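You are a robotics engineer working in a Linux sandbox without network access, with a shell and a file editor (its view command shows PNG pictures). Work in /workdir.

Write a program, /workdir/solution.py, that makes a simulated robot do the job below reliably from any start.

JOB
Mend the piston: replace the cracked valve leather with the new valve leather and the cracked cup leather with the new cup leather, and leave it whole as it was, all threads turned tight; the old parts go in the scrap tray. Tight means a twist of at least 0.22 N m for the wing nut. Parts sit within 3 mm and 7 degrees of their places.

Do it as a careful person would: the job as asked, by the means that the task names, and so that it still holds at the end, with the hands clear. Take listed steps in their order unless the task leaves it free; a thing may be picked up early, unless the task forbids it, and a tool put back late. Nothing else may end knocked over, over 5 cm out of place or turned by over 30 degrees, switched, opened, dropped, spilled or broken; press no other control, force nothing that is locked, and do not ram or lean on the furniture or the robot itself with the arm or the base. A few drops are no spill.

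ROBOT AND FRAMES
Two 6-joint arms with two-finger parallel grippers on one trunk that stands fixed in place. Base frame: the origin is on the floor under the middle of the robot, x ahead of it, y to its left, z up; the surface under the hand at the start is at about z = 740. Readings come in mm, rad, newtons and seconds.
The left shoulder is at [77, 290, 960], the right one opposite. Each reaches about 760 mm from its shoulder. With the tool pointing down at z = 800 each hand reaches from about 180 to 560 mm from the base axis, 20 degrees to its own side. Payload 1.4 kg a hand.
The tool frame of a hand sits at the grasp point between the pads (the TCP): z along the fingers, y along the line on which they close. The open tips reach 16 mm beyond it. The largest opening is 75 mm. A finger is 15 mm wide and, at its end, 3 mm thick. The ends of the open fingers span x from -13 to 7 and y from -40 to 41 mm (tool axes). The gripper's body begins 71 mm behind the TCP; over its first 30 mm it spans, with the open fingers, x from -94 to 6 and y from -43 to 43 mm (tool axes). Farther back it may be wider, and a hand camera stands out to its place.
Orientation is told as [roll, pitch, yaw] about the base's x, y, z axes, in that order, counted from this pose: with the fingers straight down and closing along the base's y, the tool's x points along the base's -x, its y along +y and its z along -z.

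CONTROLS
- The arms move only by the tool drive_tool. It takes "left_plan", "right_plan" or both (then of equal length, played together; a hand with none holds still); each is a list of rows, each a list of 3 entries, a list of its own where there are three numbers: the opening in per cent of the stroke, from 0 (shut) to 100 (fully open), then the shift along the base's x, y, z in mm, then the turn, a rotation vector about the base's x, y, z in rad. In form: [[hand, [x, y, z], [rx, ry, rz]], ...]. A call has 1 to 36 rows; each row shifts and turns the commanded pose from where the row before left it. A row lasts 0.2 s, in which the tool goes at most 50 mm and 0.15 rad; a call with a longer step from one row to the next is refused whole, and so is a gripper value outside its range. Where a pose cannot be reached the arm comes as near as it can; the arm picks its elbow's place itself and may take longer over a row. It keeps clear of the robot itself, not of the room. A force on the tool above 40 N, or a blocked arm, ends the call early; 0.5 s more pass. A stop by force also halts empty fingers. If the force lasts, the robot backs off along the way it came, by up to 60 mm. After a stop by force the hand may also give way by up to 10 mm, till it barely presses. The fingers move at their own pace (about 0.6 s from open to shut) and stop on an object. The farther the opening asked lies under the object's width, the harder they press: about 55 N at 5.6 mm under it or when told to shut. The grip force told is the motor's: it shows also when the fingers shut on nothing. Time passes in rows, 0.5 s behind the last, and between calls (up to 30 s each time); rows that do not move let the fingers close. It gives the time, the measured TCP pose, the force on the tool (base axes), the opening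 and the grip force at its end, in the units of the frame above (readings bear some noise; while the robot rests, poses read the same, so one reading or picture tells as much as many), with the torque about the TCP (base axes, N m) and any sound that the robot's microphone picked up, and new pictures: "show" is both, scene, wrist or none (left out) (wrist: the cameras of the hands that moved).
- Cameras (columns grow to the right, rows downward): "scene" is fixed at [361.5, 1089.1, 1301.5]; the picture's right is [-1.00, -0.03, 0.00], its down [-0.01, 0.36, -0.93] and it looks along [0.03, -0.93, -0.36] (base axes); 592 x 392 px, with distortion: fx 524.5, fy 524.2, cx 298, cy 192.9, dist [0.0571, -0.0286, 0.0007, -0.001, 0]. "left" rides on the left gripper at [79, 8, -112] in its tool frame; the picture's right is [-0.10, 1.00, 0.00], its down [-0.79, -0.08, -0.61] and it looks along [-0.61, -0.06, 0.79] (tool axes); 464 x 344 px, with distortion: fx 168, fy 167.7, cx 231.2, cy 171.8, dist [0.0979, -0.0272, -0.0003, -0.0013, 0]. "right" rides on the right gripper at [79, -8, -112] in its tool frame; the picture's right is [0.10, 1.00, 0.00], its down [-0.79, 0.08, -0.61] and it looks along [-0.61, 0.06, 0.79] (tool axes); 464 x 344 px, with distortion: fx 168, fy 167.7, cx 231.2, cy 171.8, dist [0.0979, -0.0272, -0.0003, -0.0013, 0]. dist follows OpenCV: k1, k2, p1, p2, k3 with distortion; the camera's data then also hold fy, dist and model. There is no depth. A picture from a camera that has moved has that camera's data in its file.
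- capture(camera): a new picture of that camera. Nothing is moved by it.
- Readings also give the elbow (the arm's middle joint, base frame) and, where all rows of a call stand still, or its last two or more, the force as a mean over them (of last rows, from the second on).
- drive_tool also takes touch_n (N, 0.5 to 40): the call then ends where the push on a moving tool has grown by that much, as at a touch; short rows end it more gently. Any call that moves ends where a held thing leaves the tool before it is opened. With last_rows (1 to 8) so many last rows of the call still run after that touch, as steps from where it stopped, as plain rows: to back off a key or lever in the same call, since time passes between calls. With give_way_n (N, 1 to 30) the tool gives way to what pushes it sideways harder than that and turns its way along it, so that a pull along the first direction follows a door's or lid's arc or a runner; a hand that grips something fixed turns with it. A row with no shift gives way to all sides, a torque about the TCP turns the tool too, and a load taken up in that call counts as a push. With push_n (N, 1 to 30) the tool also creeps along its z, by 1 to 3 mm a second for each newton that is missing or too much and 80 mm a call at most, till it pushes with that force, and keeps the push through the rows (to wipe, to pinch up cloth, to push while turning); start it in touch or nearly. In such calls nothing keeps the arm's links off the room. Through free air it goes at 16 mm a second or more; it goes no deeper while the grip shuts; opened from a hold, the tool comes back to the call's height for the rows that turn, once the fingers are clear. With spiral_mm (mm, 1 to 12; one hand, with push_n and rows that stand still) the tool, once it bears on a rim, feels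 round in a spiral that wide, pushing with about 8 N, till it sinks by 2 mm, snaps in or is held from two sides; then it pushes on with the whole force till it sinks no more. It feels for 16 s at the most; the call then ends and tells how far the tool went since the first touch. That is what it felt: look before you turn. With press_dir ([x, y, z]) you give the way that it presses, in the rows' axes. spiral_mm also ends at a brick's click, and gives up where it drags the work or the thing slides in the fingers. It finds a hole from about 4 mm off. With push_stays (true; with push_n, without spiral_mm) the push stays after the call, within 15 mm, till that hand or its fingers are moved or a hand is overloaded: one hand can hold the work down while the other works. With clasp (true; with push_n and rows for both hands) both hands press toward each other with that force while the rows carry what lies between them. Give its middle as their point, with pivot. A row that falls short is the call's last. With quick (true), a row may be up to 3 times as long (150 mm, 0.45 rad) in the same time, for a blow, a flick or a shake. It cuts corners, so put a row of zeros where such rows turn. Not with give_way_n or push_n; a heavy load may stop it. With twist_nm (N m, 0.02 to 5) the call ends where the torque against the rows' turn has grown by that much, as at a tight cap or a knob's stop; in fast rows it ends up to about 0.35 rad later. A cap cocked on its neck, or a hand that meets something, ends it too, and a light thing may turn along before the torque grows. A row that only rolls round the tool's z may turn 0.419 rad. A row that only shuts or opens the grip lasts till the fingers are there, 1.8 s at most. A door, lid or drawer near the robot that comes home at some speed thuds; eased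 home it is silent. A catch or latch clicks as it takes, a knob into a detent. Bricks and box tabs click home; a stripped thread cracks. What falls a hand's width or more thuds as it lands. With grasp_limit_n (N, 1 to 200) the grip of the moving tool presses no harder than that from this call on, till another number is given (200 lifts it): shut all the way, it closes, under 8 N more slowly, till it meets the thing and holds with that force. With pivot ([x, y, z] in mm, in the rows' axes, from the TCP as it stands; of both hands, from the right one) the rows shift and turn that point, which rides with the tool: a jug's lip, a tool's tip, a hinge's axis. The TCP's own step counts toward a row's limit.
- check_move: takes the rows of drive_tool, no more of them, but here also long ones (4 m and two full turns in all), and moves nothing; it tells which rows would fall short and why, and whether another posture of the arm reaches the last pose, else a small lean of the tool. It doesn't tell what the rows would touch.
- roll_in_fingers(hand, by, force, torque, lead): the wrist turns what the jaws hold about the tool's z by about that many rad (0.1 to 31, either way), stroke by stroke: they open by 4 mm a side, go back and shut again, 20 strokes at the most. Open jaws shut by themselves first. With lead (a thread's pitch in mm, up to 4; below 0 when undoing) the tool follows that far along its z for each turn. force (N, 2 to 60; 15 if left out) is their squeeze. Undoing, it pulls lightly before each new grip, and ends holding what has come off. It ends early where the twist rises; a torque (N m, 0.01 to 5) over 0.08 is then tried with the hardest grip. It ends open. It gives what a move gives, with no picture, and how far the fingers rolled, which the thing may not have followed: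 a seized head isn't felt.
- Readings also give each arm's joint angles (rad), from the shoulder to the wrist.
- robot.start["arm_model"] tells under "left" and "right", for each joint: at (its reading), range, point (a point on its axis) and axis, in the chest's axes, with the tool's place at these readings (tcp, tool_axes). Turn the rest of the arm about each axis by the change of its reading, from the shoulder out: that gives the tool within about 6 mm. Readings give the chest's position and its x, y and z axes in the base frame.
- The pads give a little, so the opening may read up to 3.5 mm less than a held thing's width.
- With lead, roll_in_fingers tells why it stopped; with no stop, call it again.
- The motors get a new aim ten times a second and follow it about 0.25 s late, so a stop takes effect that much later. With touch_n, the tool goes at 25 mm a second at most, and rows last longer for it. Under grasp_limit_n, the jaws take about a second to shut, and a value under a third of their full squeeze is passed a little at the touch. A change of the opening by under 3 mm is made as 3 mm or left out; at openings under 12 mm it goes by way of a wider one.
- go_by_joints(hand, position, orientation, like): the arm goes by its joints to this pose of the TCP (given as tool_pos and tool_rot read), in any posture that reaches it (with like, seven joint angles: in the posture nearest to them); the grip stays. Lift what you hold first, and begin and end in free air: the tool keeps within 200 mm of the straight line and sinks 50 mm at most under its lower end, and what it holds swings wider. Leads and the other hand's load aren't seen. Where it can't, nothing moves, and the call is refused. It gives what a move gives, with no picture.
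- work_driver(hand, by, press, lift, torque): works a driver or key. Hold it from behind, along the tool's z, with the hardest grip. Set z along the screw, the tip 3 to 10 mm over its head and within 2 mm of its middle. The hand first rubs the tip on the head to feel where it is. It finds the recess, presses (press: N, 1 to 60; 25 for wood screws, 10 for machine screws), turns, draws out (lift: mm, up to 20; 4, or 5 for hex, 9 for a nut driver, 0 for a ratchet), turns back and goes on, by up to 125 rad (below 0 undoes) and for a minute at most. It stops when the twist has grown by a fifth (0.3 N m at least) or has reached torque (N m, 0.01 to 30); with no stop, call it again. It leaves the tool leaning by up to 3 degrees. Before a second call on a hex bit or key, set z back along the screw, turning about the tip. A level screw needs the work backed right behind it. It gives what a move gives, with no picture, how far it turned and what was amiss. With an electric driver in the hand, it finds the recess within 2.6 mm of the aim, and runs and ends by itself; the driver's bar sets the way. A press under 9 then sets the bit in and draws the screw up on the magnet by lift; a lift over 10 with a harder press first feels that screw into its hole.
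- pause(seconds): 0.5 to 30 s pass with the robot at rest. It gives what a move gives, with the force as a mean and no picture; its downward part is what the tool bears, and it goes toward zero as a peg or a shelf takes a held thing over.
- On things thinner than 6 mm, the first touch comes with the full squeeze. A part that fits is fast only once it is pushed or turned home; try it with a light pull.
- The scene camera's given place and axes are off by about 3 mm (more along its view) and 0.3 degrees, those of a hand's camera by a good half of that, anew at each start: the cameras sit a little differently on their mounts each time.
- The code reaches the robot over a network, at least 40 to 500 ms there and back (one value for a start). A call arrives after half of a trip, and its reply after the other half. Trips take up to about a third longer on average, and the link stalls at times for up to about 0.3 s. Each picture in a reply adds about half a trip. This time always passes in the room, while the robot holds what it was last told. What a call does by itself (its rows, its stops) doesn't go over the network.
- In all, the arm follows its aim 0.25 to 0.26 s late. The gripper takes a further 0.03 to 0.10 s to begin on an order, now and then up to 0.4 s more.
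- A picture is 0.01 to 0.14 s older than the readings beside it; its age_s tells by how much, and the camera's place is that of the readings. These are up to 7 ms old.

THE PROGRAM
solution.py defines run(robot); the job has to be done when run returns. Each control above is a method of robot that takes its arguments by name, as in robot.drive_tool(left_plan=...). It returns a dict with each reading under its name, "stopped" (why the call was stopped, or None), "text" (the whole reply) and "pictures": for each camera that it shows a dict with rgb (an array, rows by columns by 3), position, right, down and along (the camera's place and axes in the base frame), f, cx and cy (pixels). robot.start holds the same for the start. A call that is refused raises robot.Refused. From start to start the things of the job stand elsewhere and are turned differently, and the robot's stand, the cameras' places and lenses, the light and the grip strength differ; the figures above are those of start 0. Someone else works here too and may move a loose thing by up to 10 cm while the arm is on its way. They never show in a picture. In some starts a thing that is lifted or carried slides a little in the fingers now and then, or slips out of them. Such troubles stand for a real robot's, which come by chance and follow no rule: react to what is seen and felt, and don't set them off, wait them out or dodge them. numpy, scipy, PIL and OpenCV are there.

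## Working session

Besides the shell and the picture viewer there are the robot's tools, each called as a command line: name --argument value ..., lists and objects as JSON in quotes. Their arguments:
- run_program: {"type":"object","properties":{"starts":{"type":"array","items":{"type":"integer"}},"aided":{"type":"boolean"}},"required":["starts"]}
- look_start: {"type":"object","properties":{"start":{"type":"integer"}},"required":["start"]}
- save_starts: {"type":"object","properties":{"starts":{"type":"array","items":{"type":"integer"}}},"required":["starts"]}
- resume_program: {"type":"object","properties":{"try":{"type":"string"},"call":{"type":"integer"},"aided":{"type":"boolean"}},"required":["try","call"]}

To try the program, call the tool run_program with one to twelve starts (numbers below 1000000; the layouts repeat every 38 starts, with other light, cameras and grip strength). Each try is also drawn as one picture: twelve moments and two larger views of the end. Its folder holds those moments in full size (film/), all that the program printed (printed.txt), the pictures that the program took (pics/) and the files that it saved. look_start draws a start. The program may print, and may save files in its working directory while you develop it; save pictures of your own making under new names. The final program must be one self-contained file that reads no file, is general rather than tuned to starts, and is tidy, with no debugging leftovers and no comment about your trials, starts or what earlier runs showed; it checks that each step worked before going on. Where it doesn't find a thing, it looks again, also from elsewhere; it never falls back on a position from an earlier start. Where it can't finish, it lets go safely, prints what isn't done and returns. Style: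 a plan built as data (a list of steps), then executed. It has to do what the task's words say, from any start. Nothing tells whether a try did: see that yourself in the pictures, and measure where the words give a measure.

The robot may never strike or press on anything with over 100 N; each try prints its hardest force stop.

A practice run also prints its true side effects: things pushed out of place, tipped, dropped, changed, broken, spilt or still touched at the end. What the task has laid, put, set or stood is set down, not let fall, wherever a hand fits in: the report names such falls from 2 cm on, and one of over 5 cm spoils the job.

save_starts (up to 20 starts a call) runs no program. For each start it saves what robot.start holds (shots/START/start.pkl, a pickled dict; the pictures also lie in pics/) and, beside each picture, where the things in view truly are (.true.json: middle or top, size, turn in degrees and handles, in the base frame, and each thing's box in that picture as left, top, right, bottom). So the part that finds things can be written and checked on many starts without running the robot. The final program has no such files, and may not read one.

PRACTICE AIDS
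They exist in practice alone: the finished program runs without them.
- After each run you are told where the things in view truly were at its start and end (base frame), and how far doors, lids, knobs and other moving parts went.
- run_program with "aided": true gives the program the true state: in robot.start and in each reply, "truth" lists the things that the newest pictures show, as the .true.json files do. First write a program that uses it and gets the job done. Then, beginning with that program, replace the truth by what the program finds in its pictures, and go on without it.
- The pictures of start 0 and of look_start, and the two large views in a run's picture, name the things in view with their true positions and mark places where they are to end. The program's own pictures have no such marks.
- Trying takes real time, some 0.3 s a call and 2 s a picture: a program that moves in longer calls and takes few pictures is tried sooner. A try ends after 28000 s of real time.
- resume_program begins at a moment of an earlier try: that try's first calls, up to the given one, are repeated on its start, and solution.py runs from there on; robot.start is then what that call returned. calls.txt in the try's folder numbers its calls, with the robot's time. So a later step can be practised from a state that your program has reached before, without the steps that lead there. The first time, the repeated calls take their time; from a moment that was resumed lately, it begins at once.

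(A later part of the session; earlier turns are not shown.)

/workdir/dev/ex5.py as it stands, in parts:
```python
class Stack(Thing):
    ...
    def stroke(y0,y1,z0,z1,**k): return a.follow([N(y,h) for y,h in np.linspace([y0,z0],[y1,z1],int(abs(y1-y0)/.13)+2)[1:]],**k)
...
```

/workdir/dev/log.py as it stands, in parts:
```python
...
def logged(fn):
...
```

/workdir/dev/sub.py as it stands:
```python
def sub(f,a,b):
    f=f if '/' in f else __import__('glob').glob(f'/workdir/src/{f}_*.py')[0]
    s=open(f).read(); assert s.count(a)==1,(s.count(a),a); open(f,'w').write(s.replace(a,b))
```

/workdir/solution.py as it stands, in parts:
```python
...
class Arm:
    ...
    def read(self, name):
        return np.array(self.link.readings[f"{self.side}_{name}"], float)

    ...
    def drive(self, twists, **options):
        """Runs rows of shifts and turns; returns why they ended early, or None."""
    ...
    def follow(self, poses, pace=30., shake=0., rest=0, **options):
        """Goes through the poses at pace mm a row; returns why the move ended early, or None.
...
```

```bash
cd /workdir && cat src/c_things.py src/d_scene.py src/e_arm.py
```

```text
# ---------------------------------------------------------------- the things of the job

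TABLE = 740.
WORK_AREA = (170., 760.), (-480., 520.)
ROD_TOP = 74.
PEGS = [(x, y) for x in (-42, 42) for y in (-85, 0, 85)]


class Thing:
    """Something on the table. Its pose is that of the middle of its underside; None while it is not found."""
    name = ""
    pose = None

    def drums(self):
        """Upright cylinders (x, y, radius, foot, top) that stand for its bulk."""
        return []


class Stand(Thing):
    name, plan_view, blur = "piston's stand", frame(36, 50, 4, GREEN), 7.

    def outline(self, eye):
        screws = [ring(4.3, 5.6, STEEL, 10, (x, y)) for x in (-26, 26) for y in (-40, 40)]
        edges = Edges.join([silhouette(frame(35.8, 49.8, .6, GREEN), frame(35.8, 49.8, 4, GREEN), eye)] + screws)
        return edges[~behind_drum(edges.point, eye, 22, 8, 30) & ~behind_drum(edges.point, eye, 30, 36, 60)]

    def drums(self):
        return [(0, 0, 22, 0, 30), (0, 0, 5, 30, ROD_TOP)]


class Tray(Thing):
    name, plan_view, blur = "scrap tray", frame(66, 88, 14, RED, 14), 9.

    def outline(self, eye):
        return silhouette(frame(58.8, 84.2, 3, RED, 14), frame(58.8, 84.2, 28, RED, 14), eye)


class Board(Thing):
    name, plan_view, blur = "peg board", frame(84, 126, 6, RUDDY), 5.

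    def outline(self, eye):
        edges = silhouette(frame(82, 125, 1, RUDDY, count=28), frame(82, 125, 10, RUDDY, count=28), eye)
        for x, y, radius, foot, top in self.drums():
            edges = edges[~behind_drum(edges.point - (x, y, 0), eye - (x, y, 0), radius + 3, foot, top)]
        pegs = [silhouette(ring(13, 10, PALE, 14, peg), ring(13, 30, PALE, 14, peg), eye) for peg in PEGS]
        return Edges.join([edges] + pegs)

    def drums(self):
        return [(x, y, 13, 10, 34) for x, y in PEGS]


# ---------------------------------------------------------------- where the hands and things are

class Scene:
    """The things' poses, with a Kalman filter over both arms' errors and the places of stand, tray and board.

    An arm's error is made of joint offsets, a turn and a shift of the tool, a shift of the arm's foot, and a
    passing twist (play and sag) that fades as the arm moves on.
    """
    ARM_DOUBT = np.r_[[.008] * 6, [.06] * 3, [1.5] * 3, [2., 2., 5.], [1.2] * 3, [.005] * 3]
    ARM = {"left": np.arange(21), "right": np.arange(21, 42)}
    UNKNOWN_PLACE = np.array([60., 60., .3])

    def __init__(self, parts):
        self.parts = parts
        self.stand, self.tray, self.board = self.landmarks = Stand(), Tray(), Board()
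        self.slot = {mark: 42 + 3 * k + np.arange(3) for k, mark in enumerate(self.landmarks)}
        self.state = np.zeros(51)
        self.cov = np.diag(np.r_[self.ARM_DOUBT, self.ARM_DOUBT, np.tile(self.UNKNOWN_PLACE, 3)] ** 2)

    @staticmethod
    def error_model(arm, angles):
        tool, jacobian = arm.kinematics.forward(angles)
        zero = np.zeros((3, 3))
        return np.c_[jacobian, np.r_[zero, tool.R], np.r_[tool.R, zero], np.eye(6)[:, :3], np.eye(6)]

    def error(self, arm, angles):
        """The twist from the tool's read pose to its true one."""
        return self.error_model(arm, angles) @ self.state[self.ARM[arm.side]]

    def fade(self, arm, travel):
        """Forgets the passing part of an arm's error after its joints have moved by so much."""
        passing, kept = self.ARM[arm.side][-6:], .95 * np.exp(-travel / .5)
        self.state[passing] *= kept
        self.cov[passing] *= kept
        self.cov[:, passing] *= kept
        self.cov[passing, passing] += (1 - kept ** 2) * self.ARM_DOUBT[-6:] ** 2

    def put(self, mark, pose):
        """Starts a landmark anew at a rough pose."""
        slot = self.slot[mark]
        self.state[slot] = np.r_[pose.p[:2], pose.yaw]
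        self.cov[slot] = self.cov[:, slot] = 0
        self.cov[slot, slot] = self.UNKNOWN_PLACE ** 2
        mark.pose = Pose([*pose.p[:2], TABLE], turn(pose.yaw * UP))

    def outline(self, thing, pose, view):
        """The outline of a thing at this pose, without what other things hide."""
        edges = thing.outline(pose.inverse()(view.eye.p))
        points, hidden = pose(edges.point), np.zeros(len(edges), bool)
        for other in (*self.landmarks, *self.parts):
            if other is not thing and other.pose:
                inward = other.pose.inverse()
                local, eye = inward(points), inward(view.eye.p)
                for x, y, radius, foot, top in other.drums():
                    hidden |= behind_drum(local - (x, y, 0), eye - (x, y, 0), radius + 2, foot, top)
        return edges[~hidden]

    def locate(self, arm, view):
        """Learns from the landmarks in a picture just taken; sets view.eye and returns their agreements."""
        own, model = self.ARM[arm.side], self.error_model(arm, arm.angles)
        marks = [mark for mark in self.landmarks if mark.pose]

        def adopt(state):
            view.eye = arm.reading.nudged(model @ state[own]) @ arm.mount
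            for mark in self.landmarks:
                x, y, yaw = state[self.slot[mark]]
                mark.pose = mark.pose and Pose([x, y, TABLE], turn(yaw * UP))

        def placed():
            samples = {mark: view.place(self.outline(mark, mark.pose, view), mark.pose) for mark in marks}
            return {mark: edges for mark, edges in samples.items() if len(edges) >= 12}

        for mark in (self.tray, self.board):
            self.cov[self.slot[mark], self.slot[mark]] += np.square([.3, .3, .002])
        prior, agreements = np.linalg.inv(self.cov), {}
        while True:
            state, information = self.state.copy(), prior
            adopt(state)
            seen = placed()
            if not seen:
                return agreements
            doubt = np.sqrt(np.diag(model @ self.cov[np.ix_(own, own)] @ model.T)[3:].max())
            swing = view.best_swing(Edges.join(list(seen.values())), round(min(5 + 400 * doubt, 28)))
            view.eye = view.eye.nudged(np.r_[0, 0, 0, swing])
            for reach in (6, 4, 3, 2) if doubt > .02 else (4, 2.5, 2):
                seen = {mark: view.match(edges, reach) for mark, edges in placed().items()}
                for tolerance in (1., .4, .2):
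                    adopt(state)
                    tool = (view.eye @ arm.mount.inverse()).p
                    information, pull = prior.copy(), prior @ (state - self.state)
                    for mark, edges in seen.items():
                        distance, slope = view.misfit(edges, mark.pose)
                        jacobian = np.zeros((len(edges), len(state)))
                        jacobian[:, self.slot[mark]] = slope[:, [0, 1, 5]]
                        slope[:, 3:] += np.cross(mark.pose.p - tool, slope[:, :3])
                        jacobian[:, own] = -slope @ model
                        stray = ((edges.pixel - edges.found) * edges.normal).sum(1) if tolerance == 1 else distance
                        weights = (4 if mark is self.stand else 1) / (1 + (stray / (tolerance * reach)) ** 2)
                        weighted = jacobian.T * weights * edges.clarity
                        information += weighted @ jacobian
                        pull += weighted @ distance
                    state = state - np.linalg.solve(information, pull)
                adopt(state)
            agreements.update({mark: view.agreement(edges, mark.pose) for mark, edges in seen.items()})
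            worst = min(seen, key=agreements.get, default=None)
            if worst is None or agreements[worst] >= SEEN:
                self.state, self.cov = state, np.linalg.inv(information)
                return agreements
            marks.remove(worst)

    def discover(self, mark, view, leeway):
        """Searches the whole picture for a landmark; tells whether it was found."""
        fits = [view.fit(lambda pose: self.outline(mark, pose, view), guess, leeway, (9, 6, 4, 3, 2))
                for yaws in np.radians(np.arange(-87, 90, 6)).reshape(5, -1)
                for guess in view.candidates(mark.plan_view, yaws, mark.blur, 2)]
        pose, agreement, count = max(fits, key=lambda fit: fit[1] * min(fit[2], 70))
        if agreement > SEEN + .1 and count > 35:
            self.put(mark, pose)
            return True
        return False


SEEN = .3
# ---------------------------------------------------------------- moving the arms

class Link:
    """The robot's controls, with the newest readings kept."""

    def __init__(self, robot):
        self.robot = robot
        self.readings = robot.start

    def call(self, control, **arguments):
        try:
            reply = getattr(self.robot, control)(**arguments)
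        except self.robot.Refused as refusal:
            raise Trouble(f"the robot refused {control}: {refusal}") from refusal
        if "left_tool_pos" in reply:
            self.readings = reply
        return reply


class Arm:
    """One arm. Poses given to it and by it are true ones: its learnt error is allowed for."""
    STROKE = 75.
    TREMOR = np.array([.007, .009, -.009, .015, .015, .015])

    def __init__(self, link, scene, side):
        self.link, self.scene, self.side = link, scene, side
        self.sign = 1 if side == "left" else -1
        start = link.robot.start
        self.kinematics = Kinematics(start["arm_model"][side], np.array(start["chest position"]))
        picture = start["pictures"][side]
        axes = turn(turn_vector(np.array([picture["right"], picture["down"], picture["along"]]).T))
        self.mount = self.reading.inverse() @ Pose(picture["position"], axes)
        self.opening = self.STROKE
        self.command = self.reading

    def read(self, name):
        return np.array(self.link.readings[f"{self.side}_{name}"], float)

    @property
    def reading(self):
        return Pose(self.read("tool_pos"), Rotation.from_euler("xyz", self.read("tool_rot")).as_matrix() @ FINGERS_DOWN)

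    @property
    def angles(self):
        return self.read("joint angles")[Kinematics.JOINTS]

    @property
    def width(self):
        return float(self.read("grip_width"))

    @property
    def pose(self):
        return self.reading.nudged(self.scene.error(self, self.angles))

    def aim(self, pose):
        """What the readings must be for the tool to be truly at this pose."""
        return pose.nudged(-self.scene.error(self, self.kinematics.inverse(pose)[0]))

    def reaches(self, pose, spare=8.):
        outward = turn(self.kinematics.bearing(pose.p) * UP)[:, 0]
        return self.kinematics.inverse(self.aim(pose) + spare * outward)[1]

    def rows(self, twists):
        opening = 100 * self.opening / self.STROKE
        return {self.side + "_plan": [[opening, twist[:3].tolist(), twist[3:].tolist()] for twist in twists]}

    def drive(self, twists, **options):
        """Runs rows of shifts and turns; returns why they ended early, or None."""
        for first in range(0, len(twists), 36):
            before, batch = self.angles, twists[first:first + 36]
            reply = self.link.call("drive_tool", **self.rows(batch), **options)
            self.scene.fade(self, norm(self.angles - before))
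            ended = reply["stopped"] or next((f"{key}: {reply[key]}" for key in reply if "out of reach" in key), None)
            if ended:
                self.command = self.reading
                return ended
            for twist in batch:
                self.command = self.command.nudged(twist)
        return None

    def follow(self, poses, pace=30., shake=0., rest=0, **options):
        """Goes through the poses at pace mm a row; returns why the move ended early, or None.

        A small shake of the joints keeps their friction from holding the tool off its way; over the rest rows
        at the end it dies away.
        """
        twists, last = [], self.command
        for aim in map(self.aim, poses):
            twist = last.twist_to(aim)
            count = int(max(norm(twist[:3]) / pace, norm(twist[3:]) / (.06 if shake else .14))) + 1
            twists += [twist / count] * count
            last = aim
        sway = np.r_[[shake] * len(twists), np.linspace(shake or 1, 0, rest)]
        sway = np.diff(np.r_[0, sway[:-1] * (-1) ** np.arange(len(sway) - 1), 0])
        tremor = self.kinematics.forward(self.kinematics.inverse(last)[0])[1] @ self.TREMOR
        return self.drive(np.r_[twists, np.zeros((rest, 6))] + sway[:, None] * tremor, **options)

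    def go(self, *poses, **manner):
        ended = self.follow(poses, **manner)
        if ended:
            raise Trouble(f"the {self.side} arm was held up ({ended})")

    def settle(self, pose, within=.7, pace=10.):
        """Brings the tool to rest at a pose in free air, and learns how far off the command it comes to lie."""
        for attempt in range(4):
            self.go(pose, pace=pace, rest=11)
            miss = self.command.twist_to(self.reading)
            if norm(miss[:3]) > 9:
                raise Trouble(f"the {self.side} hand is held off its place")
            self.command = self.command.nudged(miss * (.7 if norm(miss[:3]) > 1.5 else .4))
            if norm(miss * (1, 1, .5, 30, 30, 10)) < within:
                return

    def grip(self, opening, force=200):
        """Moves the fingers and waits till they stand."""
        self.opening = opening
        for _ in range(4):
            self.drive(np.zeros((1, 6)), grasp_limit_n=force)
            if abs(self.width - opening) < 3 or self.read("grip_force") > 6:
                return

    def picture(self):
        return self.link.call("capture", camera=self.side)["pictures"][self.side]

    def look(self):
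        """Takes a picture and locates the hand by it."""
        view = View(self.picture(), self.mount, self.width)
        view.agreements = self.scene.locate(self, view)
        return view

    def calibrate(self):
        """Finds how the camera sits on the hand from where the fingers show."""
        view = View(self.picture(), self.mount, self.width)
        fingers = finger_outline(self.width)
        tool, agreement, _ = view.fit(lambda pose: fingers, Pose([0, 0, 0]), [2.5] * 3 + [.002] * 3, (8, 5, 3, 2), 0)
        if agreement > .6:
            self.mount = tool.inverse() @ self.mount
        return agreement > .6
```

```bash
cd /workdir && cat dev/log.py dev/ex_head.py dev/ex5.py dev/sub.py tmp/mont.py
```

```text
import pickle, zlib, time, traceback
np.set_printoptions(precision=2,suppress=True,linewidth=170)
NOTES=[]
def note(*a): NOTES.append(' '.join(str(x) for x in a))
class Rec:
    def __init__(s,r): s.r=r; s.start=r.start; s.Refused=r.Refused; s.log=[('start',{},r.start)]; s.truth={}; s.keep(r.start)
    def keep(s,o):
        for t in o.get('truth') or []:
            if 'centre' in t: s.truth[t['name']]=t
    def __getattr__(s,n):
        def f(**k):
            o=getattr(s.r,n)(**k); s.log.append((n,k,o)); s.keep(o)
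            h='left' if 'left_plan' in k or 'left' in (k.get('hand'),k.get('camera')) else 'right'
            if n!='capture' and h+'_tool_pos' in o:
                rows=k.get(h+'_plan'); 
                d='' if not rows else f"{len(rows)}r g{rows[-1][0]*.75:.0f} d{np.sum([r[1] for r in rows],0).round(1)} rz{sum(r[2][2] for r in rows):.2f}"
                ex=[(a,b) for a,b in o.items() if not a.startswith(('left_','right_','chest')) and 'allow' not in a and a not in('t','text','truth','pictures','stopped')]
                note(f"   #{len(s.log)-1} t{o['t']} {h[0]} {d}",{a:b for a,b in k.items() if 'plan' not in a} or '','->',o[h+'_tool_pos'],'F',o[h+'_ft_force'],'Tz',o[h+'_wrist_torque'][2],'w',o[h+'_grip_width'],o[h+'_grip_force'],o['stopped'] or '',ex or '')
            elif n=='capture': note(f"   #{len(s.log)-1} capture {k['camera']}")
            return o
        return f
def logged(fn):
    def run(robot):
        global REC
        REC=Rec(robot)
        try: fn(REC)
        except Exception: note(traceback.format_exc()); print(traceback.format_exc()[-300:])
        finally:
            if not getattr(robot,'__dict__',{}).get('replay'):
                open('notes.txt','w').write('\n'.join(NOTES)+'\n'); pickle.dump(REC.log,open('log.pkl','wb'))
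    return run
def tr(name):
    t=REC.truth.get(name); return t and (t['centre'],t['yaw'],t['tilt'],t['foot_top_z'])
class Stack(Thing):
    def drums(self): return [(0,0,29,30,56),(0,0,24,56,80)]
def setup(robot):
    link=Link(robot); st=Stack(); scene=Scene([st]); arms=[Arm(link,scene,s) for s in('left','right')]
    for a in arms:
        a.go(Pose([300,a.sign*190,1000],grip_axes(-a.sign*.3,.4)))
    for a in arms:
        note('calib',a.calibrate(),a.mount.p)
        v=a.look()
        for m in (scene.tray,scene.stand,scene.board):
            if not m.pose:
                note(m.name,scene.discover(m,v,[20,20,20,.06,.06,.2])); st.pose=scene.stand.pose
                note({k.name:round(x,2) for k,x in scene.locate(a,v).items()})
        note({k.name:round(x,2) for k,x in v.agreements.items()},scene.state[42:],scene.error(a,a.angles))
    a=min(arms,key=lambda a:norm(scene.stand.pose.p[:2]-a.kinematics.points[0,:2]))
    b=arms[1-arms.index(a)]
    b.go(Pose([270,b.sign*420,960],grip_axes(b.sign*.4,0)))
    return link,scene,st,a
def main(robot):
    link,scene,st,a=setup(robot)
    def grasp(yaw,z):
        R=grip_axes(yaw,.3); return Pose(scene.stand.pose([0,0,z])-R@[0,0,9],R)
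    def look():
        v=a.look(); st.pose=scene.stand.pose; note({k.name:round(x,2) for k,x in v.agreements.items()},scene.state[42:45],scene.error(a,a.angles)*[1,1,1,57,57,57],'nut',tr('wing nut'))
    az=a.kinematics.bearing(scene.stand.pose.p)
    a.go(grasp(az,130)); look()
    y0=az+wrap(scene.stand.pose.yaw+np.pi/2-az,np.pi)
    a.go(grasp(az-1.57,110)); look()
    a.go(grasp(az,110),grasp(az+1.57,110)); look()
    a.opening=60
    a.go(grasp(y0,100)); look()
class Stack(Thing):
    def drums(self): return [(0,0,29,30,56),(0,0,24,56,80)]
def setup(robot):
    link=Link(robot); st=Stack(); scene=Scene([st]); arms=[Arm(link,scene,s) for s in('left','right')]
    for a in arms:
        a.go(Pose([300,a.sign*190,1000],grip_axes(-a.sign*.3,.4)))
    for a in arms:
        note('calib',a.calibrate(),a.mount.p)
        v=a.look()
        for m in (scene.tray,scene.stand,scene.board):
            if not m.pose:
                note(m.name,scene.discover(m,v,[20,20,20,.06,.06,.2])); st.pose=scene.stand.pose
                note({k.name:round(x,2) for k,x in scene.locate(a,v).items()})
        note({k.name:round(x,2) for k,x in v.agreements.items()},scene.state[42:],scene.error(a,a.angles))
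    a=min(arms,key=lambda a:norm(scene.stand.pose.p[:2]-a.kinematics.points[0,:2]))
    b=arms[1-arms.index(a)]
    b.go(Pose([270,b.sign*420,960],grip_axes(b.sign*.4,0)))
    return link,scene,st,a
def main(robot):
    link,scene,st,a=setup(robot)
    def grasp(yaw,z):
        R=grip_axes(yaw,.3); return Pose(scene.stand.pose([0,0,z])-R@[0,0,9],R)
    def look():
        v=a.look(); st.pose=scene.stand.pose; note({k.name:round(x,2) for k,x in v.agreements.items()},scene.state[42:45],scene.error(a,a.angles)*[1,1,1,57,57,57],'nut',tr('wing nut'))
    az=a.kinematics.bearing(scene.stand.pose.p)
    a.go(grasp(az,130)); look()
    y0=az+wrap(scene.stand.pose.yaw+np.pi/2-az,np.pi)
    a.go(grasp(az-1.57,110)); look()
    a.go(grasp(az,110),grasp(az+1.57,110)); look()
    a.opening=60
    a.go(grasp(y0,100)); look()

    def G(p,yaw,tip,hc,pitch=.3):
        R=grip_axes(yaw,pitch); d=(hc-4*np.sin(pitch))/(np.cos(pitch)+.375*np.sin(pitch))
        return Pose(p+(tip+hc)*UP-R@[2-.375*d,0,16-d],R)
    S=lambda z: scene.stand.pose([0,0,z])
    N=lambda y,z: G(S(z),y,7.5,5.5)
    def stroke(y0,y1,z0,z1,**k): return a.follow([N(y,h) for y,h in np.linspace([y0,z0],[y1,z1],int(abs(y1-y0)/.13)+2)[1:]],**k)
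    z=56; A,B=az-1.57,az+1.57
    a.settle(N(y0,z)); look()
    for k in range(16):
        a.settle(N(y0,z),2)
        a.grip(0)
        dz=(B-y0)/6.283*1.5; stroke(y0,B,z,min(z+dz,66)); z=min(z+dz,65)
        if k>9:
            p0=a.pose.p
            e=a.follow([N(B,z+14)],pace=1.5,shake=.7,rest=4); note('pull',k,z,a.pose.p-p0,tr('wing nut'),a.read('ft_force'),e)
            if a.pose.p[2]-p0[2]>7: break
            a.follow([N(B,z)])
        a.grip(62); y0=A; stroke(B,A,z,z)
        if k%4==0: look()
    look()
    park=[S(0)+[-90,-10,0],S(0)+[-90,-90,0],S(0)+[-170,-150,0],S(0)+[-90,-170,0]]
    spec=[('wing nut',7.5,5.5,65,30),('cracked cup leather',1.5,6,41.5,75),('valve seat',1.5,4,34,68),('cracked valve leather',0.3,3,30,68)]
    for i,(name,tip,hc,z,op) in enumerate(spec):
        if i:
            a.opening=op; a.go(G(S(90),az,tip,hc)); look(); a.settle(G(S(z),az,tip,hc)); look(); a.settle(G(S(z),az,tip,hc)); a.grip(0,30); note('GRIP',name,a.width,a.read('grip_force'),tr(name))
            a.go(G(S(80),az,tip,hc),pace=3,shake=.7,rest=4); look(); note('UP',tr(name))
        a.go(G(S(95),az,tip,hc),G(park[i]+95*UP,az,tip,hc),G(park[i]+20*UP,az,tip,hc)); look()
        a.go(G(park[i]-1*UP,az,tip,hc),pace=3,shake=.5,rest=3); note('DOWN',tr(name)); a.grip(op); a.go(G(park[i]+40*UP,az,tip,hc)); look(); note('PARKED',park[i],tr(name))
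        a.go(G(park[i]+95*UP,az,tip,hc))
    a.go(G(S(90),az,0,5)); look(); a.go(G(S(80),az,0,5,.8)); look(); a.go(G(S(90),az+1,0,5)); look(); a.go(G(S(90),az-1,0,5)); look()
    for i,(name,tip,hc,z,op) in list(enumerate(spec))[::-1]:
        a.opening=op; a.go(G(park[i]+95*UP,az,tip,hc),G(park[i]+40*UP,az,tip,hc)); look(); a.settle(G(park[i],az,tip,hc)); a.grip(0,30); note('GRIP',name,a.width,tr(name))
        y=az if i else B
        a.go(G(park[i]+95*UP,az,tip,hc),G(S(95),y,tip,hc)); a.settle(G(S(81),y,tip,hc)); look(); a.settle(G(S(81),y,tip,hc)); note('OVER',tr(name))
        a.go(G(S(66),y,tip,hc),pace=1,shake=.7,rest=4); look(); note('IN',tr(name),a.read('ft_force'),a.command.p-a.reading.p)
        if a.reading.p[2]-a.command.p[2]>5:
            a.go(*[G(S(67)+r*np.array([np.cos(t),np.sin(t),0]),y,tip,hc) for r,t in zip(np.r_[np.linspace(1,7,30),4,2,0],np.arange(33)*.8)]); look(); note('IN2',tr(name),a.read('ft_force'),a.command.p-a.reading.p)
            if a.reading.p[2]-a.command.p[2]>5: return
        a.go(G(S(z-2),y,tip,hc),pace=3,shake=.7,rest=4); note('SEATED',tr(name),a.command.p-a.reading.p)
        if i: a.grip(op); a.go(G(S(95),az,tip,hc)); look()
    a.grip(0); z=65
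    for k in range(17):
        pr=3 if k<2 else 0
        e=stroke(B,A,z-pr,z-.75-pr,twist_nm=.3); z=max(z-.75,56)
        note('ON',k,z,e,tr('wing nut'),a.read('wrist_torque'),np.degrees(a.pose.yaw).round(1))
        if e: break
        a.grip(62); stroke(A,B,z,z)
        if k%4==0: look()
        a.settle(N(B,z),2); a.grip(0)
    y=a.pose.yaw
    for i in range(12):
        a.follow([N(y-.04*i,z)]); note('MORE',np.degrees(a.pose.yaw).round(1),tr('wing nut'),a.read('wrist_torque'),a.read('ft_force'),a.width)
    a.grip(62); a.go(N(y,95)); look()
run=logged(main)
def sub(f,a,b):
    f=f if '/' in f else __import__('glob').glob(f'/workdir/src/{f}_*.py')[0]
    s=open(f).read(); assert s.count(a)==1,(s.count(a),a); open(f,'w').write(s.replace(a,b))
import sys, cv2, numpy as np, glob
def mont(files,out,cols=3,scale=1.0,crop=None,flip=False):
    ims=[]
    for f in files:
        im=cv2.imread(f) if isinstance(f,str) else f
        if crop: im=im[crop[1]:crop[3],crop[0]:crop[2]]
        if flip: im=im[::-1,::-1]
        im=cv2.resize(im,None,fx=scale,fy=scale,interpolation=cv2.INTER_CUBIC)
        if isinstance(f,str): cv2.putText(im,f.split('/')[-1][:-4],(3,14),0,0.5,(0,255,255),1)
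        ims.append(im)
    H=max(i.shape[0] for i in ims);W=max(i.shape[1] for i in ims)
    ims=[cv2.copyMakeBorder(i,0,H-i.shape[0],0,W-i.shape[1],0) for i in ims]
    while len(ims)%cols: ims.append(np.zeros_like(ims[0]))
    cv2.imwrite(out,np.vstack([np.hstack(ims[i:i+cols]) for i in range(0,len(ims),cols)]))
if __name__=='__main__':
    out=sys.argv[1];cols=int(sys.argv[2]);scale=float(sys.argv[3])
    crop=None if sys.argv[4]=='-' else [int(x) for x in sys.argv[4].split(',')]
    mont(sys.argv[5:],out,cols,scale,crop)
```

```bash
cd /workdir && cat runs/008_start2/printed.txt | tail; tail -12 runs/008_start2/calls.txt | cut -c1-400; python3 - <<'E'
import pickle
L=pickle.load(open('runs/008_start2/log.pkl','rb'))
print(L[-1][2]['text'][:3000])
print(L[-1][1])
for t in L[-1][2]['truth']: print(t)
E
ls runs/008_start2/film
```

```text
^^^^^^^^^^^^^^^^^^^^^^^^^^^^^^^^^^^^^^^^^^^^
  File "solution.py", line 622, in go
    raise Trouble(f"the {self.side} arm was held up ({ended})")
<run_path>.Trouble: the right arm was held up (stopped in row 16 (right hand): the held thing left the tool; the commanded pose is now the measured one)

81 221.5 s drive_tool
82 227.4 s drive_tool
83 230.8 s drive_tool
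84 231.6 s drive_tool
85 232.9 s drive_tool
86 238.6 s drive_tool
87 241.6 s drive_tool
88 242.8 s drive_tool
89 248.5 s drive_tool
90 251.9 s drive_tool
91 252.1 s capture
92 256.4 s drive_tool
t: 256.4
left_tool_pos: [271.6, 419.2, 958.0]
left_tool_rot: [-0.017, 0.031, 0.51]
left_ft_force: [0.5, -0.1, 0.4]
left_wrist_torque: [-0.01, -0.02, 0.0]
left_grip_width: 75.1
left_grip_force: 0.2
left_joint angles: [-0.522, 0.089, 0.0, 1.826, 1.258, 1.553, -0.014]
left_elbow: [97.9, 322.1, 1223.0]
right_tool_pos: [345.2, -79.5, 858.6]
right_tool_rot: [0.051, -0.279, 0.457]
right_ft_force: [0.1, 0.3, -0.3]
right_wrist_torque: [-0.04, 0.03, 0.0]
right_grip_width: 0.0
right_grip_force: 40.4
right_joint angles: [0.637, 0.335, 0.0, 1.92, 0.604, 1.571, 0.173]
right_elbow: [146.1, -236.9, 1209.1]
right joints allow a turn about the tool's z of: [1.92, -2.269]
chest position: [-0.1, -0.1, 960.1]
chest axes: [[1.0, 0.0, 0.0], [0.0, 1.0, 0.0], [0.0, 0.0, 1.0]]
stopped in row 16 (right hand): the held thing left the tool; the commanded pose is now the measured one
{'right_plan': [[0.0, [-0.2485745177917901, 0.367028462115087, 1.3628802954860741], [-0.0022760348065438136, 0.00332714160718468, -0.12995397450131224]], [0.0, [-0.2485745177917901, 0.367028462115087, 1.3628802954860741], [-0.0022760348065438136, 0.00332714160718468, -0.12995397450131224]], [0.0, [-0.2485745177917901, 0.367028462115087, 1.3628802954860741], [-0.0022760348065438136, 0.00332714160718468, -0.12995397450131224]], [0.0, [-0.2485745177917901, 0.367028462115087, 1.3628802954860741], [-0.0022760348065438136, 0.00332714160718468, -0.12995397450131224]], [0.0, [-0.2485745177917901, 0.367028462115087, 1.3628802954860741], [-0.0022760348065438136, 0.00332714160718468, -0.12995397450131224]], [0.0, [-0.2485745177917901, 0.367028462115087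, 1.3628802954860741], [-0.0022760348065438136, 0.00332714160718468, -0.12995397450131224]], [0.0, [-0.2485745177917901, 0.367028462115087, 1.3628802954860741], [-0.0022760348065438136, 0.00332714160718468, -0.12995397450131224]], [0.0, [-0.2485745177917901, 0.367028462115087, 1.3628802954860741], [-0.0022760348065438136, 0.00332714160718468, -0.12995397450131224]], [0.0, [-0.2485745177917901, 0.367028462115087, 1.3628802954860741], [-0.0022760348065438136, 0.00332714160718468, -0.12995397450131224]], [0.0, [-0.2485745177917901, 0.367028462115087, 1.3628802954860741], [-0.0022760348065438136, 0.00332714160718468, -0.12995397450131224]], [0.0, [-0.2485745177917901, 0.367028462115087, 1.3628802954860741], [-0.0022760348065438136, 0.00332714160718468, -0.12995397450131224]], [0.0, [-0.2485745177917901, 0.367028462115087, 1.3628802954860741], [-0.0022760348065438136, 0.00332714160718468, -0.12995397450131224]], [0.0, [-22.642153227507876, -2.587066118982545, -0.06726367894194141], [-0.0005290997097410476, 0.0006425840034653251, 7.506616790361641e-06]], [0.0, [-22.642153227507876, -2.587066118982545, -0.06726367894194141], [-0.0005290997097410476, 0.0006425840034653251, 7.506616790361641e-06]], [0.0, [-22.642153227507876, -2.587066118982545, -0.06726367894194141], [-0.0005290997097410476, 0.0006425840034653251, 7.506616790361641e-06]], [0.0, [-22.642153227507876, -2.587066118982545, -0.06726367894194141], [-0.0005290997097410476, 0.0006425840034653251, 7.506616790361641e-06]], [0.0, [-0.02967759174244596, -0.022351374741883017, -24.904403521875526], [7.773361494298694e-07, 1.483593835461557e-07, 4.41770897991733e-07]], [0.0, [-0.02967759174244596, -0.022351374741883017, -24.904403521875526], [7.773361494298694e-07, 1.483593835461557e-07, 4.41770897991733e-07]], [0.0, [-0.02967759174244596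, -0.022351374741883017, -24.904403521875526], [7.773361494298694e-07, 1.483593835461557e-07, 4.41770897991733e-07]]]}
{'name': 'new valve leather', 'centre': [417.0, 148.0, 772.0], 'size': [48.0, 48.0, 4.0], 'yaw': -102.0, 'tilt': 0, 'foot_top_z': [770.0, 774.0]}
{'name': 'valve seat', 'centre': [436.0, -70.0, 783.0], 'size': [49.0, 49.0, 18.0], 'yaw': -90.0, 'tilt': 0, 'foot_top_z': [774.0, 792.0]}
{'name': 'new cup leather', 'centre': [355.0, 225.0, 747.0], 'size': [57.0, 57.0, 14.0], 'yaw': -74.0, 'tilt': 0, 'foot_top_z': [740.0, 754.0]}
{'name': 'wing nut', 'centre': [391.0, -64.0, 763.0], 'size': [48.0, 40.0, 24.0], 'yaw': -123.0, 'tilt': 57, 'foot_top_z': [731.0, 795.0]}
{'name': 'cracked valve leather', 'centre': [435.0, -70.0, 772.0], 'size': [48.0, 48.0, 4.0], 'yaw': -90.0, 'tilt': 0, 'foot_top_z': [770.0, 774.0]}
{'name': 'cracked cup leather', 'centre': [436.0, -70.0, 789.0], 'size': [57.0, 57.0, 14.0], 'yaw': -90.0, 'tilt': 0, 'foot_top_z': [781.0, 796.0]}
{'name': 'scrap tray', 'top': [455.0, -255.0, 744.0], 'size': [156.0, 106.0], 'yaw': -90.0}
{'name': 'scrap tray', 'centre': [455.0, -255.0, 754.0], 'size': [170.0, 120.0, 28.0], 'yaw': -90.0, 'tilt': 0, 'foot_top_z': [740.0, 768.0]}
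{'name': 'peg board', 'centre': [459.0, 139.0, 759.0], 'size': [250.0, 164.0, 38.0], 'yaw': -102.0, 'tilt': 0, 'foot_top_z': [740.0, 778.0]}
{'name': 'pump piston leaflet', 'centre': [691.0, -201.0, 873.0], 'size': [420.0, 193.0, 265.0], 'yaw': -92.0, 'tilt': 0, 'foot_top_z': [740.0, 1005.0]}
00_0s.png
01_19s.png
02_31s.png
03_54s.png
04_78s.png
05_95s.png
06_122s.png
07_139s.png
08_165s.png
09_200s.png
10_227s.png
11_256s.png
```

View /workdir/runs/008_start2/film.png

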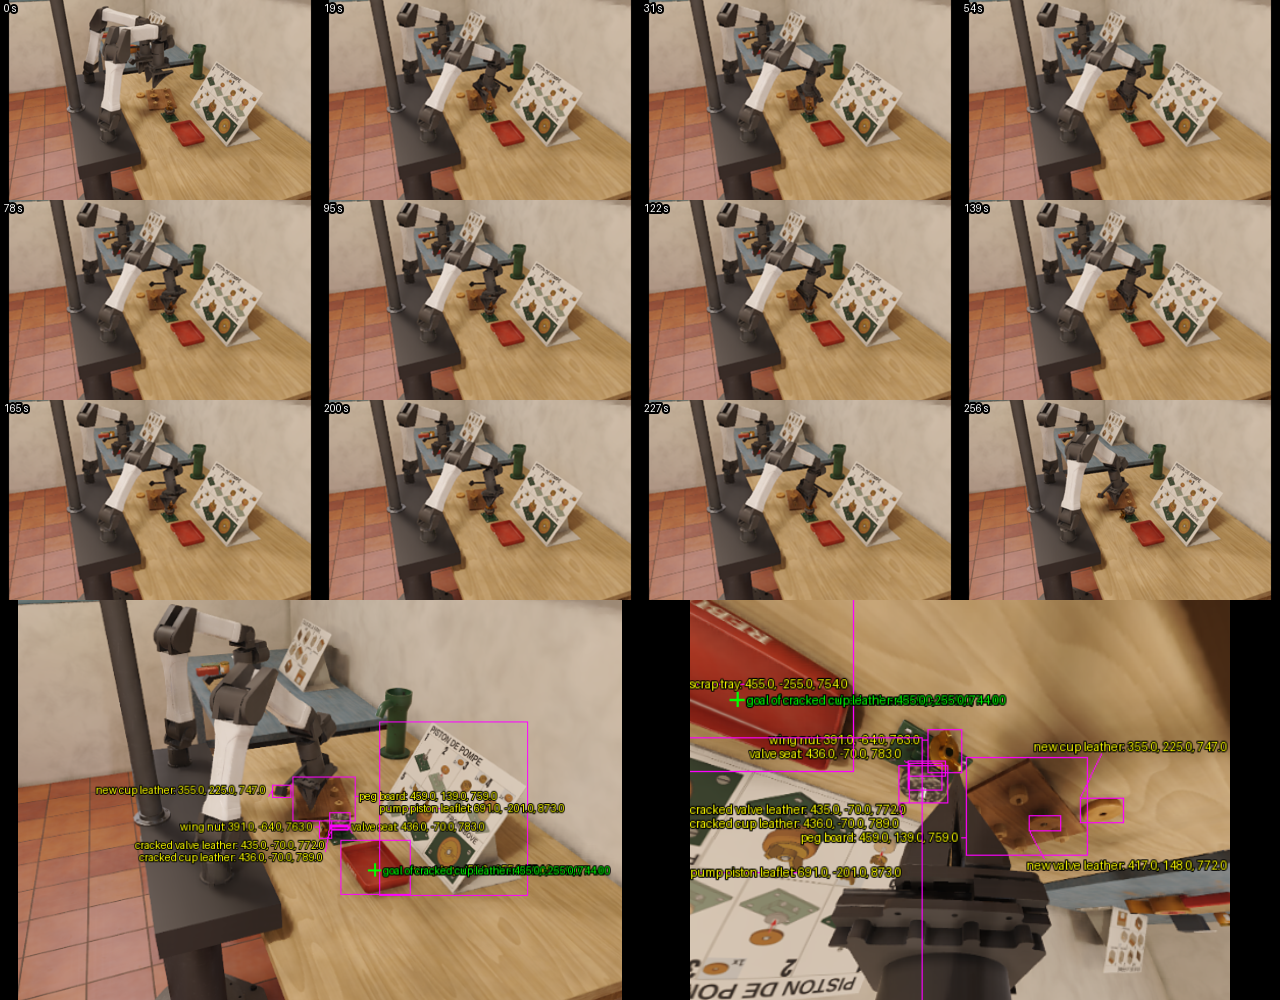

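```bash
cd /workdir && python3 tmp/mont.py tmp/m.png 2 2 - runs/008_start2/pics/089_right.png runs/008_start2/pics/118_right.png
```

```text
(no output)
```

View /workdir/tmp/m.png

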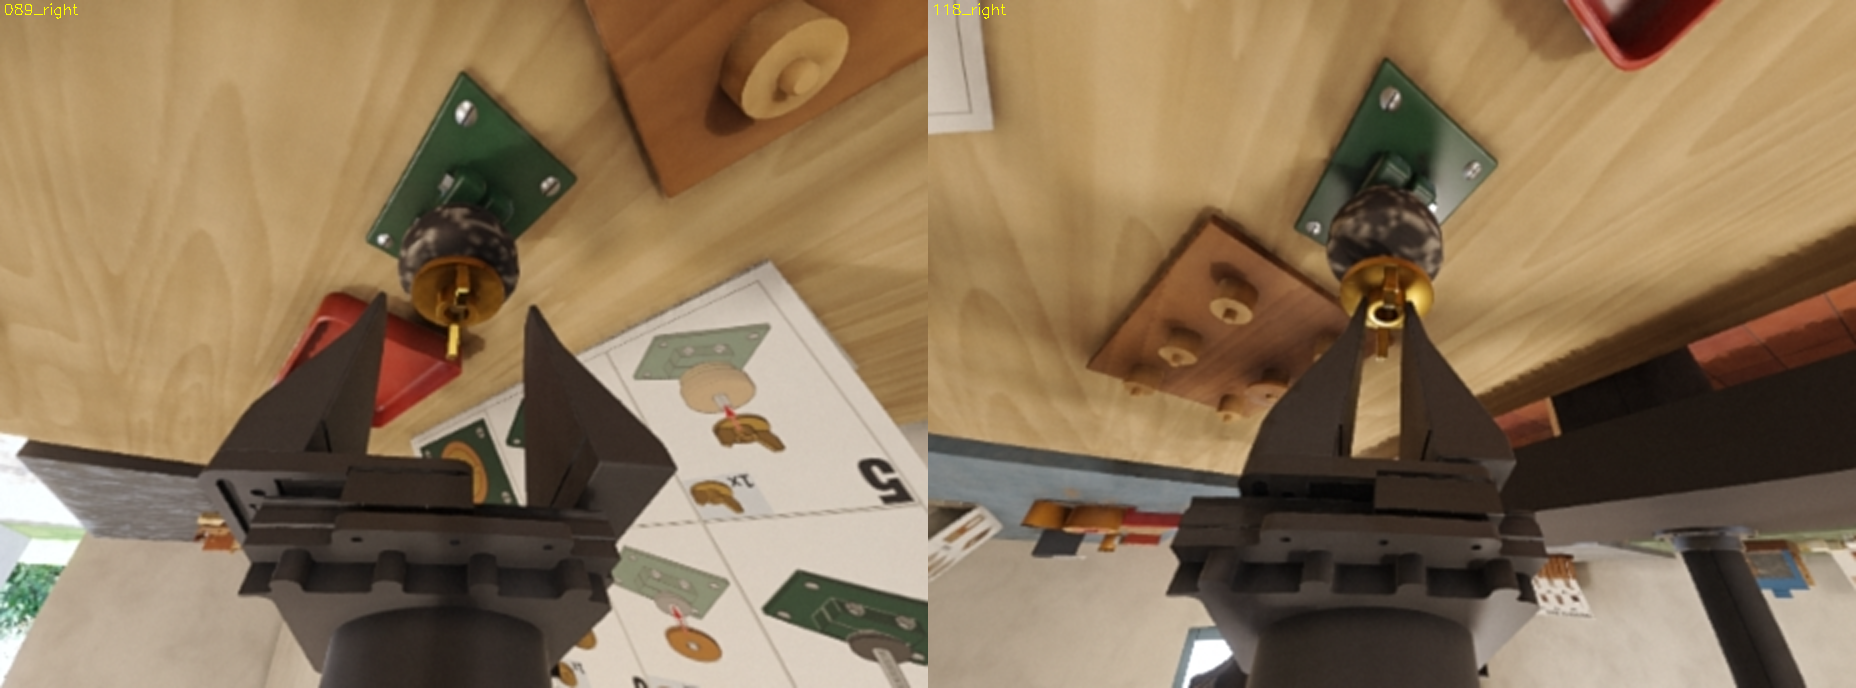

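```bash
cd /workdir && cat >> dev/log.py <<'E'
class Replay:
    """gives the logged replies for the first n calls, then the live robot"""
    def __init__(s,live,path,n):
        s.live=live; s.L=pickle.load(open(path,'rb')); s.n=n; s.i=0; s.start=s.L[0][2]
        s.Refused=live.Refused if live else type('Refused',(Exception,),{}); s.replay=live is None
    def __getattr__(s,name):
        def f(**k):
            s.i+=1
            if s.i<=s.n and s.i<len(s.L):
                assert s.L[s.i][0]==name,('replay diverged',s.i,name,s.L[s.i][0])
                return s.L[s.i][2]
            if s.live is None: raise SystemExit
            return getattr(s.live,name)(**k)
        return f
def resumed(fn,path,n):
    inner=logged(fn)
    return lambda robot: inner(Replay(robot,path,n))
E
cat src/[a-e]_*.py dev/log.py dev/ex5.py > solution.py; echo "run=resumed(main,'/workdir/runs/008_start2/log.pkl',91)" >> solution.py; sed -i 's/a.go(G(S(95),az,tip,hc),G(park\[i\]+95\*UP,az,tip,hc),G(park\[i\]+20\*UP,az,tip,hc)); look()/a.go(G(S(95),az,tip,hc)); look(); [(a.go(G(S(95)*(1-u)+u*(park[i]+95*UP),az,tip,hc),pace=10),note("CARRY",tr(name))) for u in (.25,.5,.75,1)]; a.go(G(park[i]+20*UP,az,tip,hc)); look()/' solution.py; grep -c CARRY solution.py
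```

```text
1
```

resume_program --try "008_start2" --call 91 --aided true

```text
start 2: the program ran to its end; ended at 263 s after 4 calls; force stops 0; side effects: none; picture: runs/009_start2/film.png
truly, at the start (base frame, mm): new valve leather middle [417.0, 148.0, 772.0], turned -102.0 degrees; valve seat middle [435.0, -70.0, 783.0], turned -90.0 degrees; new cup leather middle [355.0, 225.0, 747.0], turned -74.0 degrees; wing nut middle [435.0, -70.0, 808.0], turned -90.0 degrees; cracked valve leather middle [435.0, -70.0, 772.0], turned -90.0 degrees; cracked cup leather middle [435.0, -70.0, 789.0], turned -90.0 degrees; scrap tray top [455.0, -255.0, 744.0], turned -90.0 degrees; peg board middle [459.0, 139.0, 759.0], turned -102.0 degrees; scrap tray middle [455.0, -255.0, 754.0], turned -90.0 degrees; pump piston leaflet middle [691.0, -201.0, 873.0], turned -92.0 degrees
truly, at the end (base frame, mm): new valve leather middle [417.0, 148.0, 772.0], turned -102.0 degrees; valve seat middle [435.0, -70.0, 783.0], turned -90.0 degrees; new cup leather middle [355.0, 225.0, 747.0], turned -74.0 degrees; wing nut middle [350.0, -92.0, 750.0], turned 10.0 degrees; cracked valve leather middle [435.0, -70.0, 772.0], turned -90.0 degrees; cracked cup leather middle [435.0, -70.0, 789.0], turned -90.0 degrees; scrap tray top [455.0, -255.0, 744.0], turned -90.0 degrees; scrap tray middle [455.0, -255.0, 754.0], turned -90.0 degrees; peg board middle [459.0, 139.0, 759.0], turned -102.0 degrees; pump piston leaflet middle [691.0, -201.0, 873.0], turned -92.0 degrees
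^^^^^^^^^^^^^^^^^^^^^^^^^^^^^^^^^^^^^^^^^^^^^
  File "solution.py", line 622, in go
    raise Trouble(f"the {self.side} arm was held up ({ended})")
<run_path>.Trouble: the right arm was held up (stopped in row 3 (right hand): the held thing left the tool; the commanded pose is now the measured one)
```

```bash
cd /workdir && tail -22 runs/009_start2/notes.txt | cut -c1-300; cat runs/009_start2/calls.txt | tail -6; ls runs/009_start2/pics; python3 - <<'E'
import pickle
L=pickle.load(open('runs/009_start2/log.pkl','rb'))
for l in L[-6:]:
  for t in l[2]['truth']: 
    if t['name']=='wing nut': print(l[2].get('t'),t)
E
```

```text
   #89 t248.5 r 25r g0 d[-2.1 -6.5  0.9] rz3.14  -> [432.9, -74.9, 830.1] F [4.8, 2.0, 0.8] Tz -0.03 w 16.3 59.0  
   #90 t251.9 r 14r g0 d[ 0.   0.  13.9] rz0.00  -> [431.6, -75.4, 839.6] F [-0.2, 0.4, -0.3] Tz 0.02 w 16.3 59.1  
pull 12 65 [-1.34 -0.54  9.39] ([433.0, -70.0, 827.0], -60.0, 1, [814.0, 840.0]) [-0.2  0.4 -0.3] None
   #91 capture right
{"piston's stand": 0.84, 'peg board': 0.42} [439.02 -73.16   0.01] [ 7.88 -0.74 -0.38 -0.88 -1.97  5.02] nut ([433.0, -70.0, 827.0], -60.0, 1, [814.0, 840.0])
   #92 t259.7 r 12r g0 d[-3.   4.4 16.4] rz-1.56  -> [429.6, -73.4, 855.9] F [-5.6, -1.9, -1.0] Tz 0.05 w 16.3 59.0  
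   #93 capture right
{"piston's stand": 0.94, 'scrap tray': 0.78, 'peg board': 0.61} [438.96 -73.18   0.01] [ 4.28 -3.46  1.08 -2.36 -1.62  4.67] nut ([433.0, -72.0, 840.0], -149.0, 1, [828.0, 852.0])
   #94 t261.2 r 3r g0 d[-21.4  -3.1  -1.1] rz-0.00  -> [407.9, -75.1, 856.2] F [2.8, 1.8, -0.9] Tz 0.03 w 16.3 59.0  
CARRY ([412.0, -75.0, 839.0], -150.0, 1, [827.0, 851.0])
   #95 t262.9 r 3r g0 d[-22.8  -2.4   0. ] rz0.00  -> [385.5, -76.8, 858.4] F [0.5, 0.6, 0.5] Tz 0.01 w 0.0 40.6 stopped in row 3 (right hand): the held thing left the tool; the commanded pose is now the measured one [('stopped in row 3 (right hand)', 'the held thing left the tool; the commanded pos
Traceback (most recent call last):
  File "solution.py", line 687, in run
    try: fn(REC)
         ~~^^^^^
  File "solution.py", line 770, in main
    a.go(G(S(95),az,tip,hc)); look(); [(a.go(G(S(95)*(1-u)+u*(park[i]+95*UP),az,tip,hc),pace=10),note("CARRY",tr(name))) for u in (.25,.5,.75,1)]; a.go(G(park[i]+20*UP,az,tip,hc)); look()
                                        ~~~~^^^^^^^^^^^^^^^^^^^^^^^^^^^^^^^^^^^^^^^^^^^^^^^^^^^^
  File "solution.py", line 622, in go
    raise Trouble(f"the {self.side} arm was held up ({ended})")
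<run_path>.Trouble: the right arm was held up (stopped in row 3 (right hand): the held thing left the tool; the commanded pose is now the measured one)

90 251.9 s drive_tool
91 252.1 s capture
92 259.7 s drive_tool
93 259.9 s capture
94 261.2 s drive_tool
95 262.9 s drive_tool
119_right.json
119_right.png
122_right.json
122_right.png
251.9 {'name': 'wing nut', 'centre': [433.0, -70.0, 827.0], 'size': [48.0, 40.0, 24.0], 'yaw': -60.0, 'tilt': 1, 'foot_top_z': [814.0, 840.0]}
None {'name': 'wing nut', 'centre': [433.0, -70.0, 827.0], 'size': [48.0, 40.0, 24.0], 'yaw': -60.0, 'tilt': 1, 'foot_top_z': [814.0, 840.0]}
259.7 {'name': 'wing nut', 'centre': [433.0, -72.0, 839.0], 'size': [48.0, 40.0, 24.0], 'yaw': -149.0, 'tilt': 1, 'foot_top_z': [827.0, 852.0]}
None {'name': 'wing nut', 'centre': [433.0, -72.0, 840.0], 'size': [48.0, 40.0, 24.0], 'yaw': -149.0, 'tilt': 1, 'foot_top_z': [828.0, 852.0]}
261.2 {'name': 'wing nut', 'centre': [412.0, -75.0, 839.0], 'size': [48.0, 40.0, 24.0], 'yaw': -150.0, 'tilt': 1, 'foot_top_z': [827.0, 851.0]}
262.9 {'name': 'wing nut', 'centre': [350.0, -92.0, 750.0], 'size': [48.0, 40.0, 24.0], 'yaw': 10.0, 'tilt': 131, 'foot_top_z': [727.0, 773.0]}
```

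```bash
cd /workdir && python3 - <<'E'
import sys; sys.path.insert(0,'dev')
from sub import sub
sub('e',"def follow(self, poses, pace=30., shake=0., rest=0, **options):","def follow(self, poses, pace=30., spin=.14, shake=0., rest=0, **options):")
sub('e',"(.06 if shake else .14)","(.06 if shake else spin)")
sub('e',"""        return self.drive(np.r_[twists""","""        if spin > .15:
            options["quick"] = True
        return self.drive(np.r_[twists""")
s=open('dev/ex5.py').read()
s=s.replace("def stroke(y0,y1,z0,z1,**k): return a.follow([N(y,h) for y,h in np.linspace([y0,z0],[y1,z1],int(abs(y1-y0)/.13)+2)[1:]],**k)","def stroke(y0,y1,z0,z1,spin=.3,**k): return a.follow([N(y,h) for y,h in np.linspace([y0,z0],[y1,z1],int(abs(y1-y0)/(spin-.01))+2)[1:]],spin=spin,**k)")
s=s.replace("e=stroke(B,A,z-pr,z-.75-pr,twist_nm=.3)","e=stroke(B,A,z-pr,z-.75-pr,spin=.14 if k<2 or k>9 else .3,twist_nm=.3)")
open('dev/ex5.py','w').write(s)
E
cat src/[a-e]_*.py dev/log.py dev/ex5.py > solution.py
```

```text
(no output)
```

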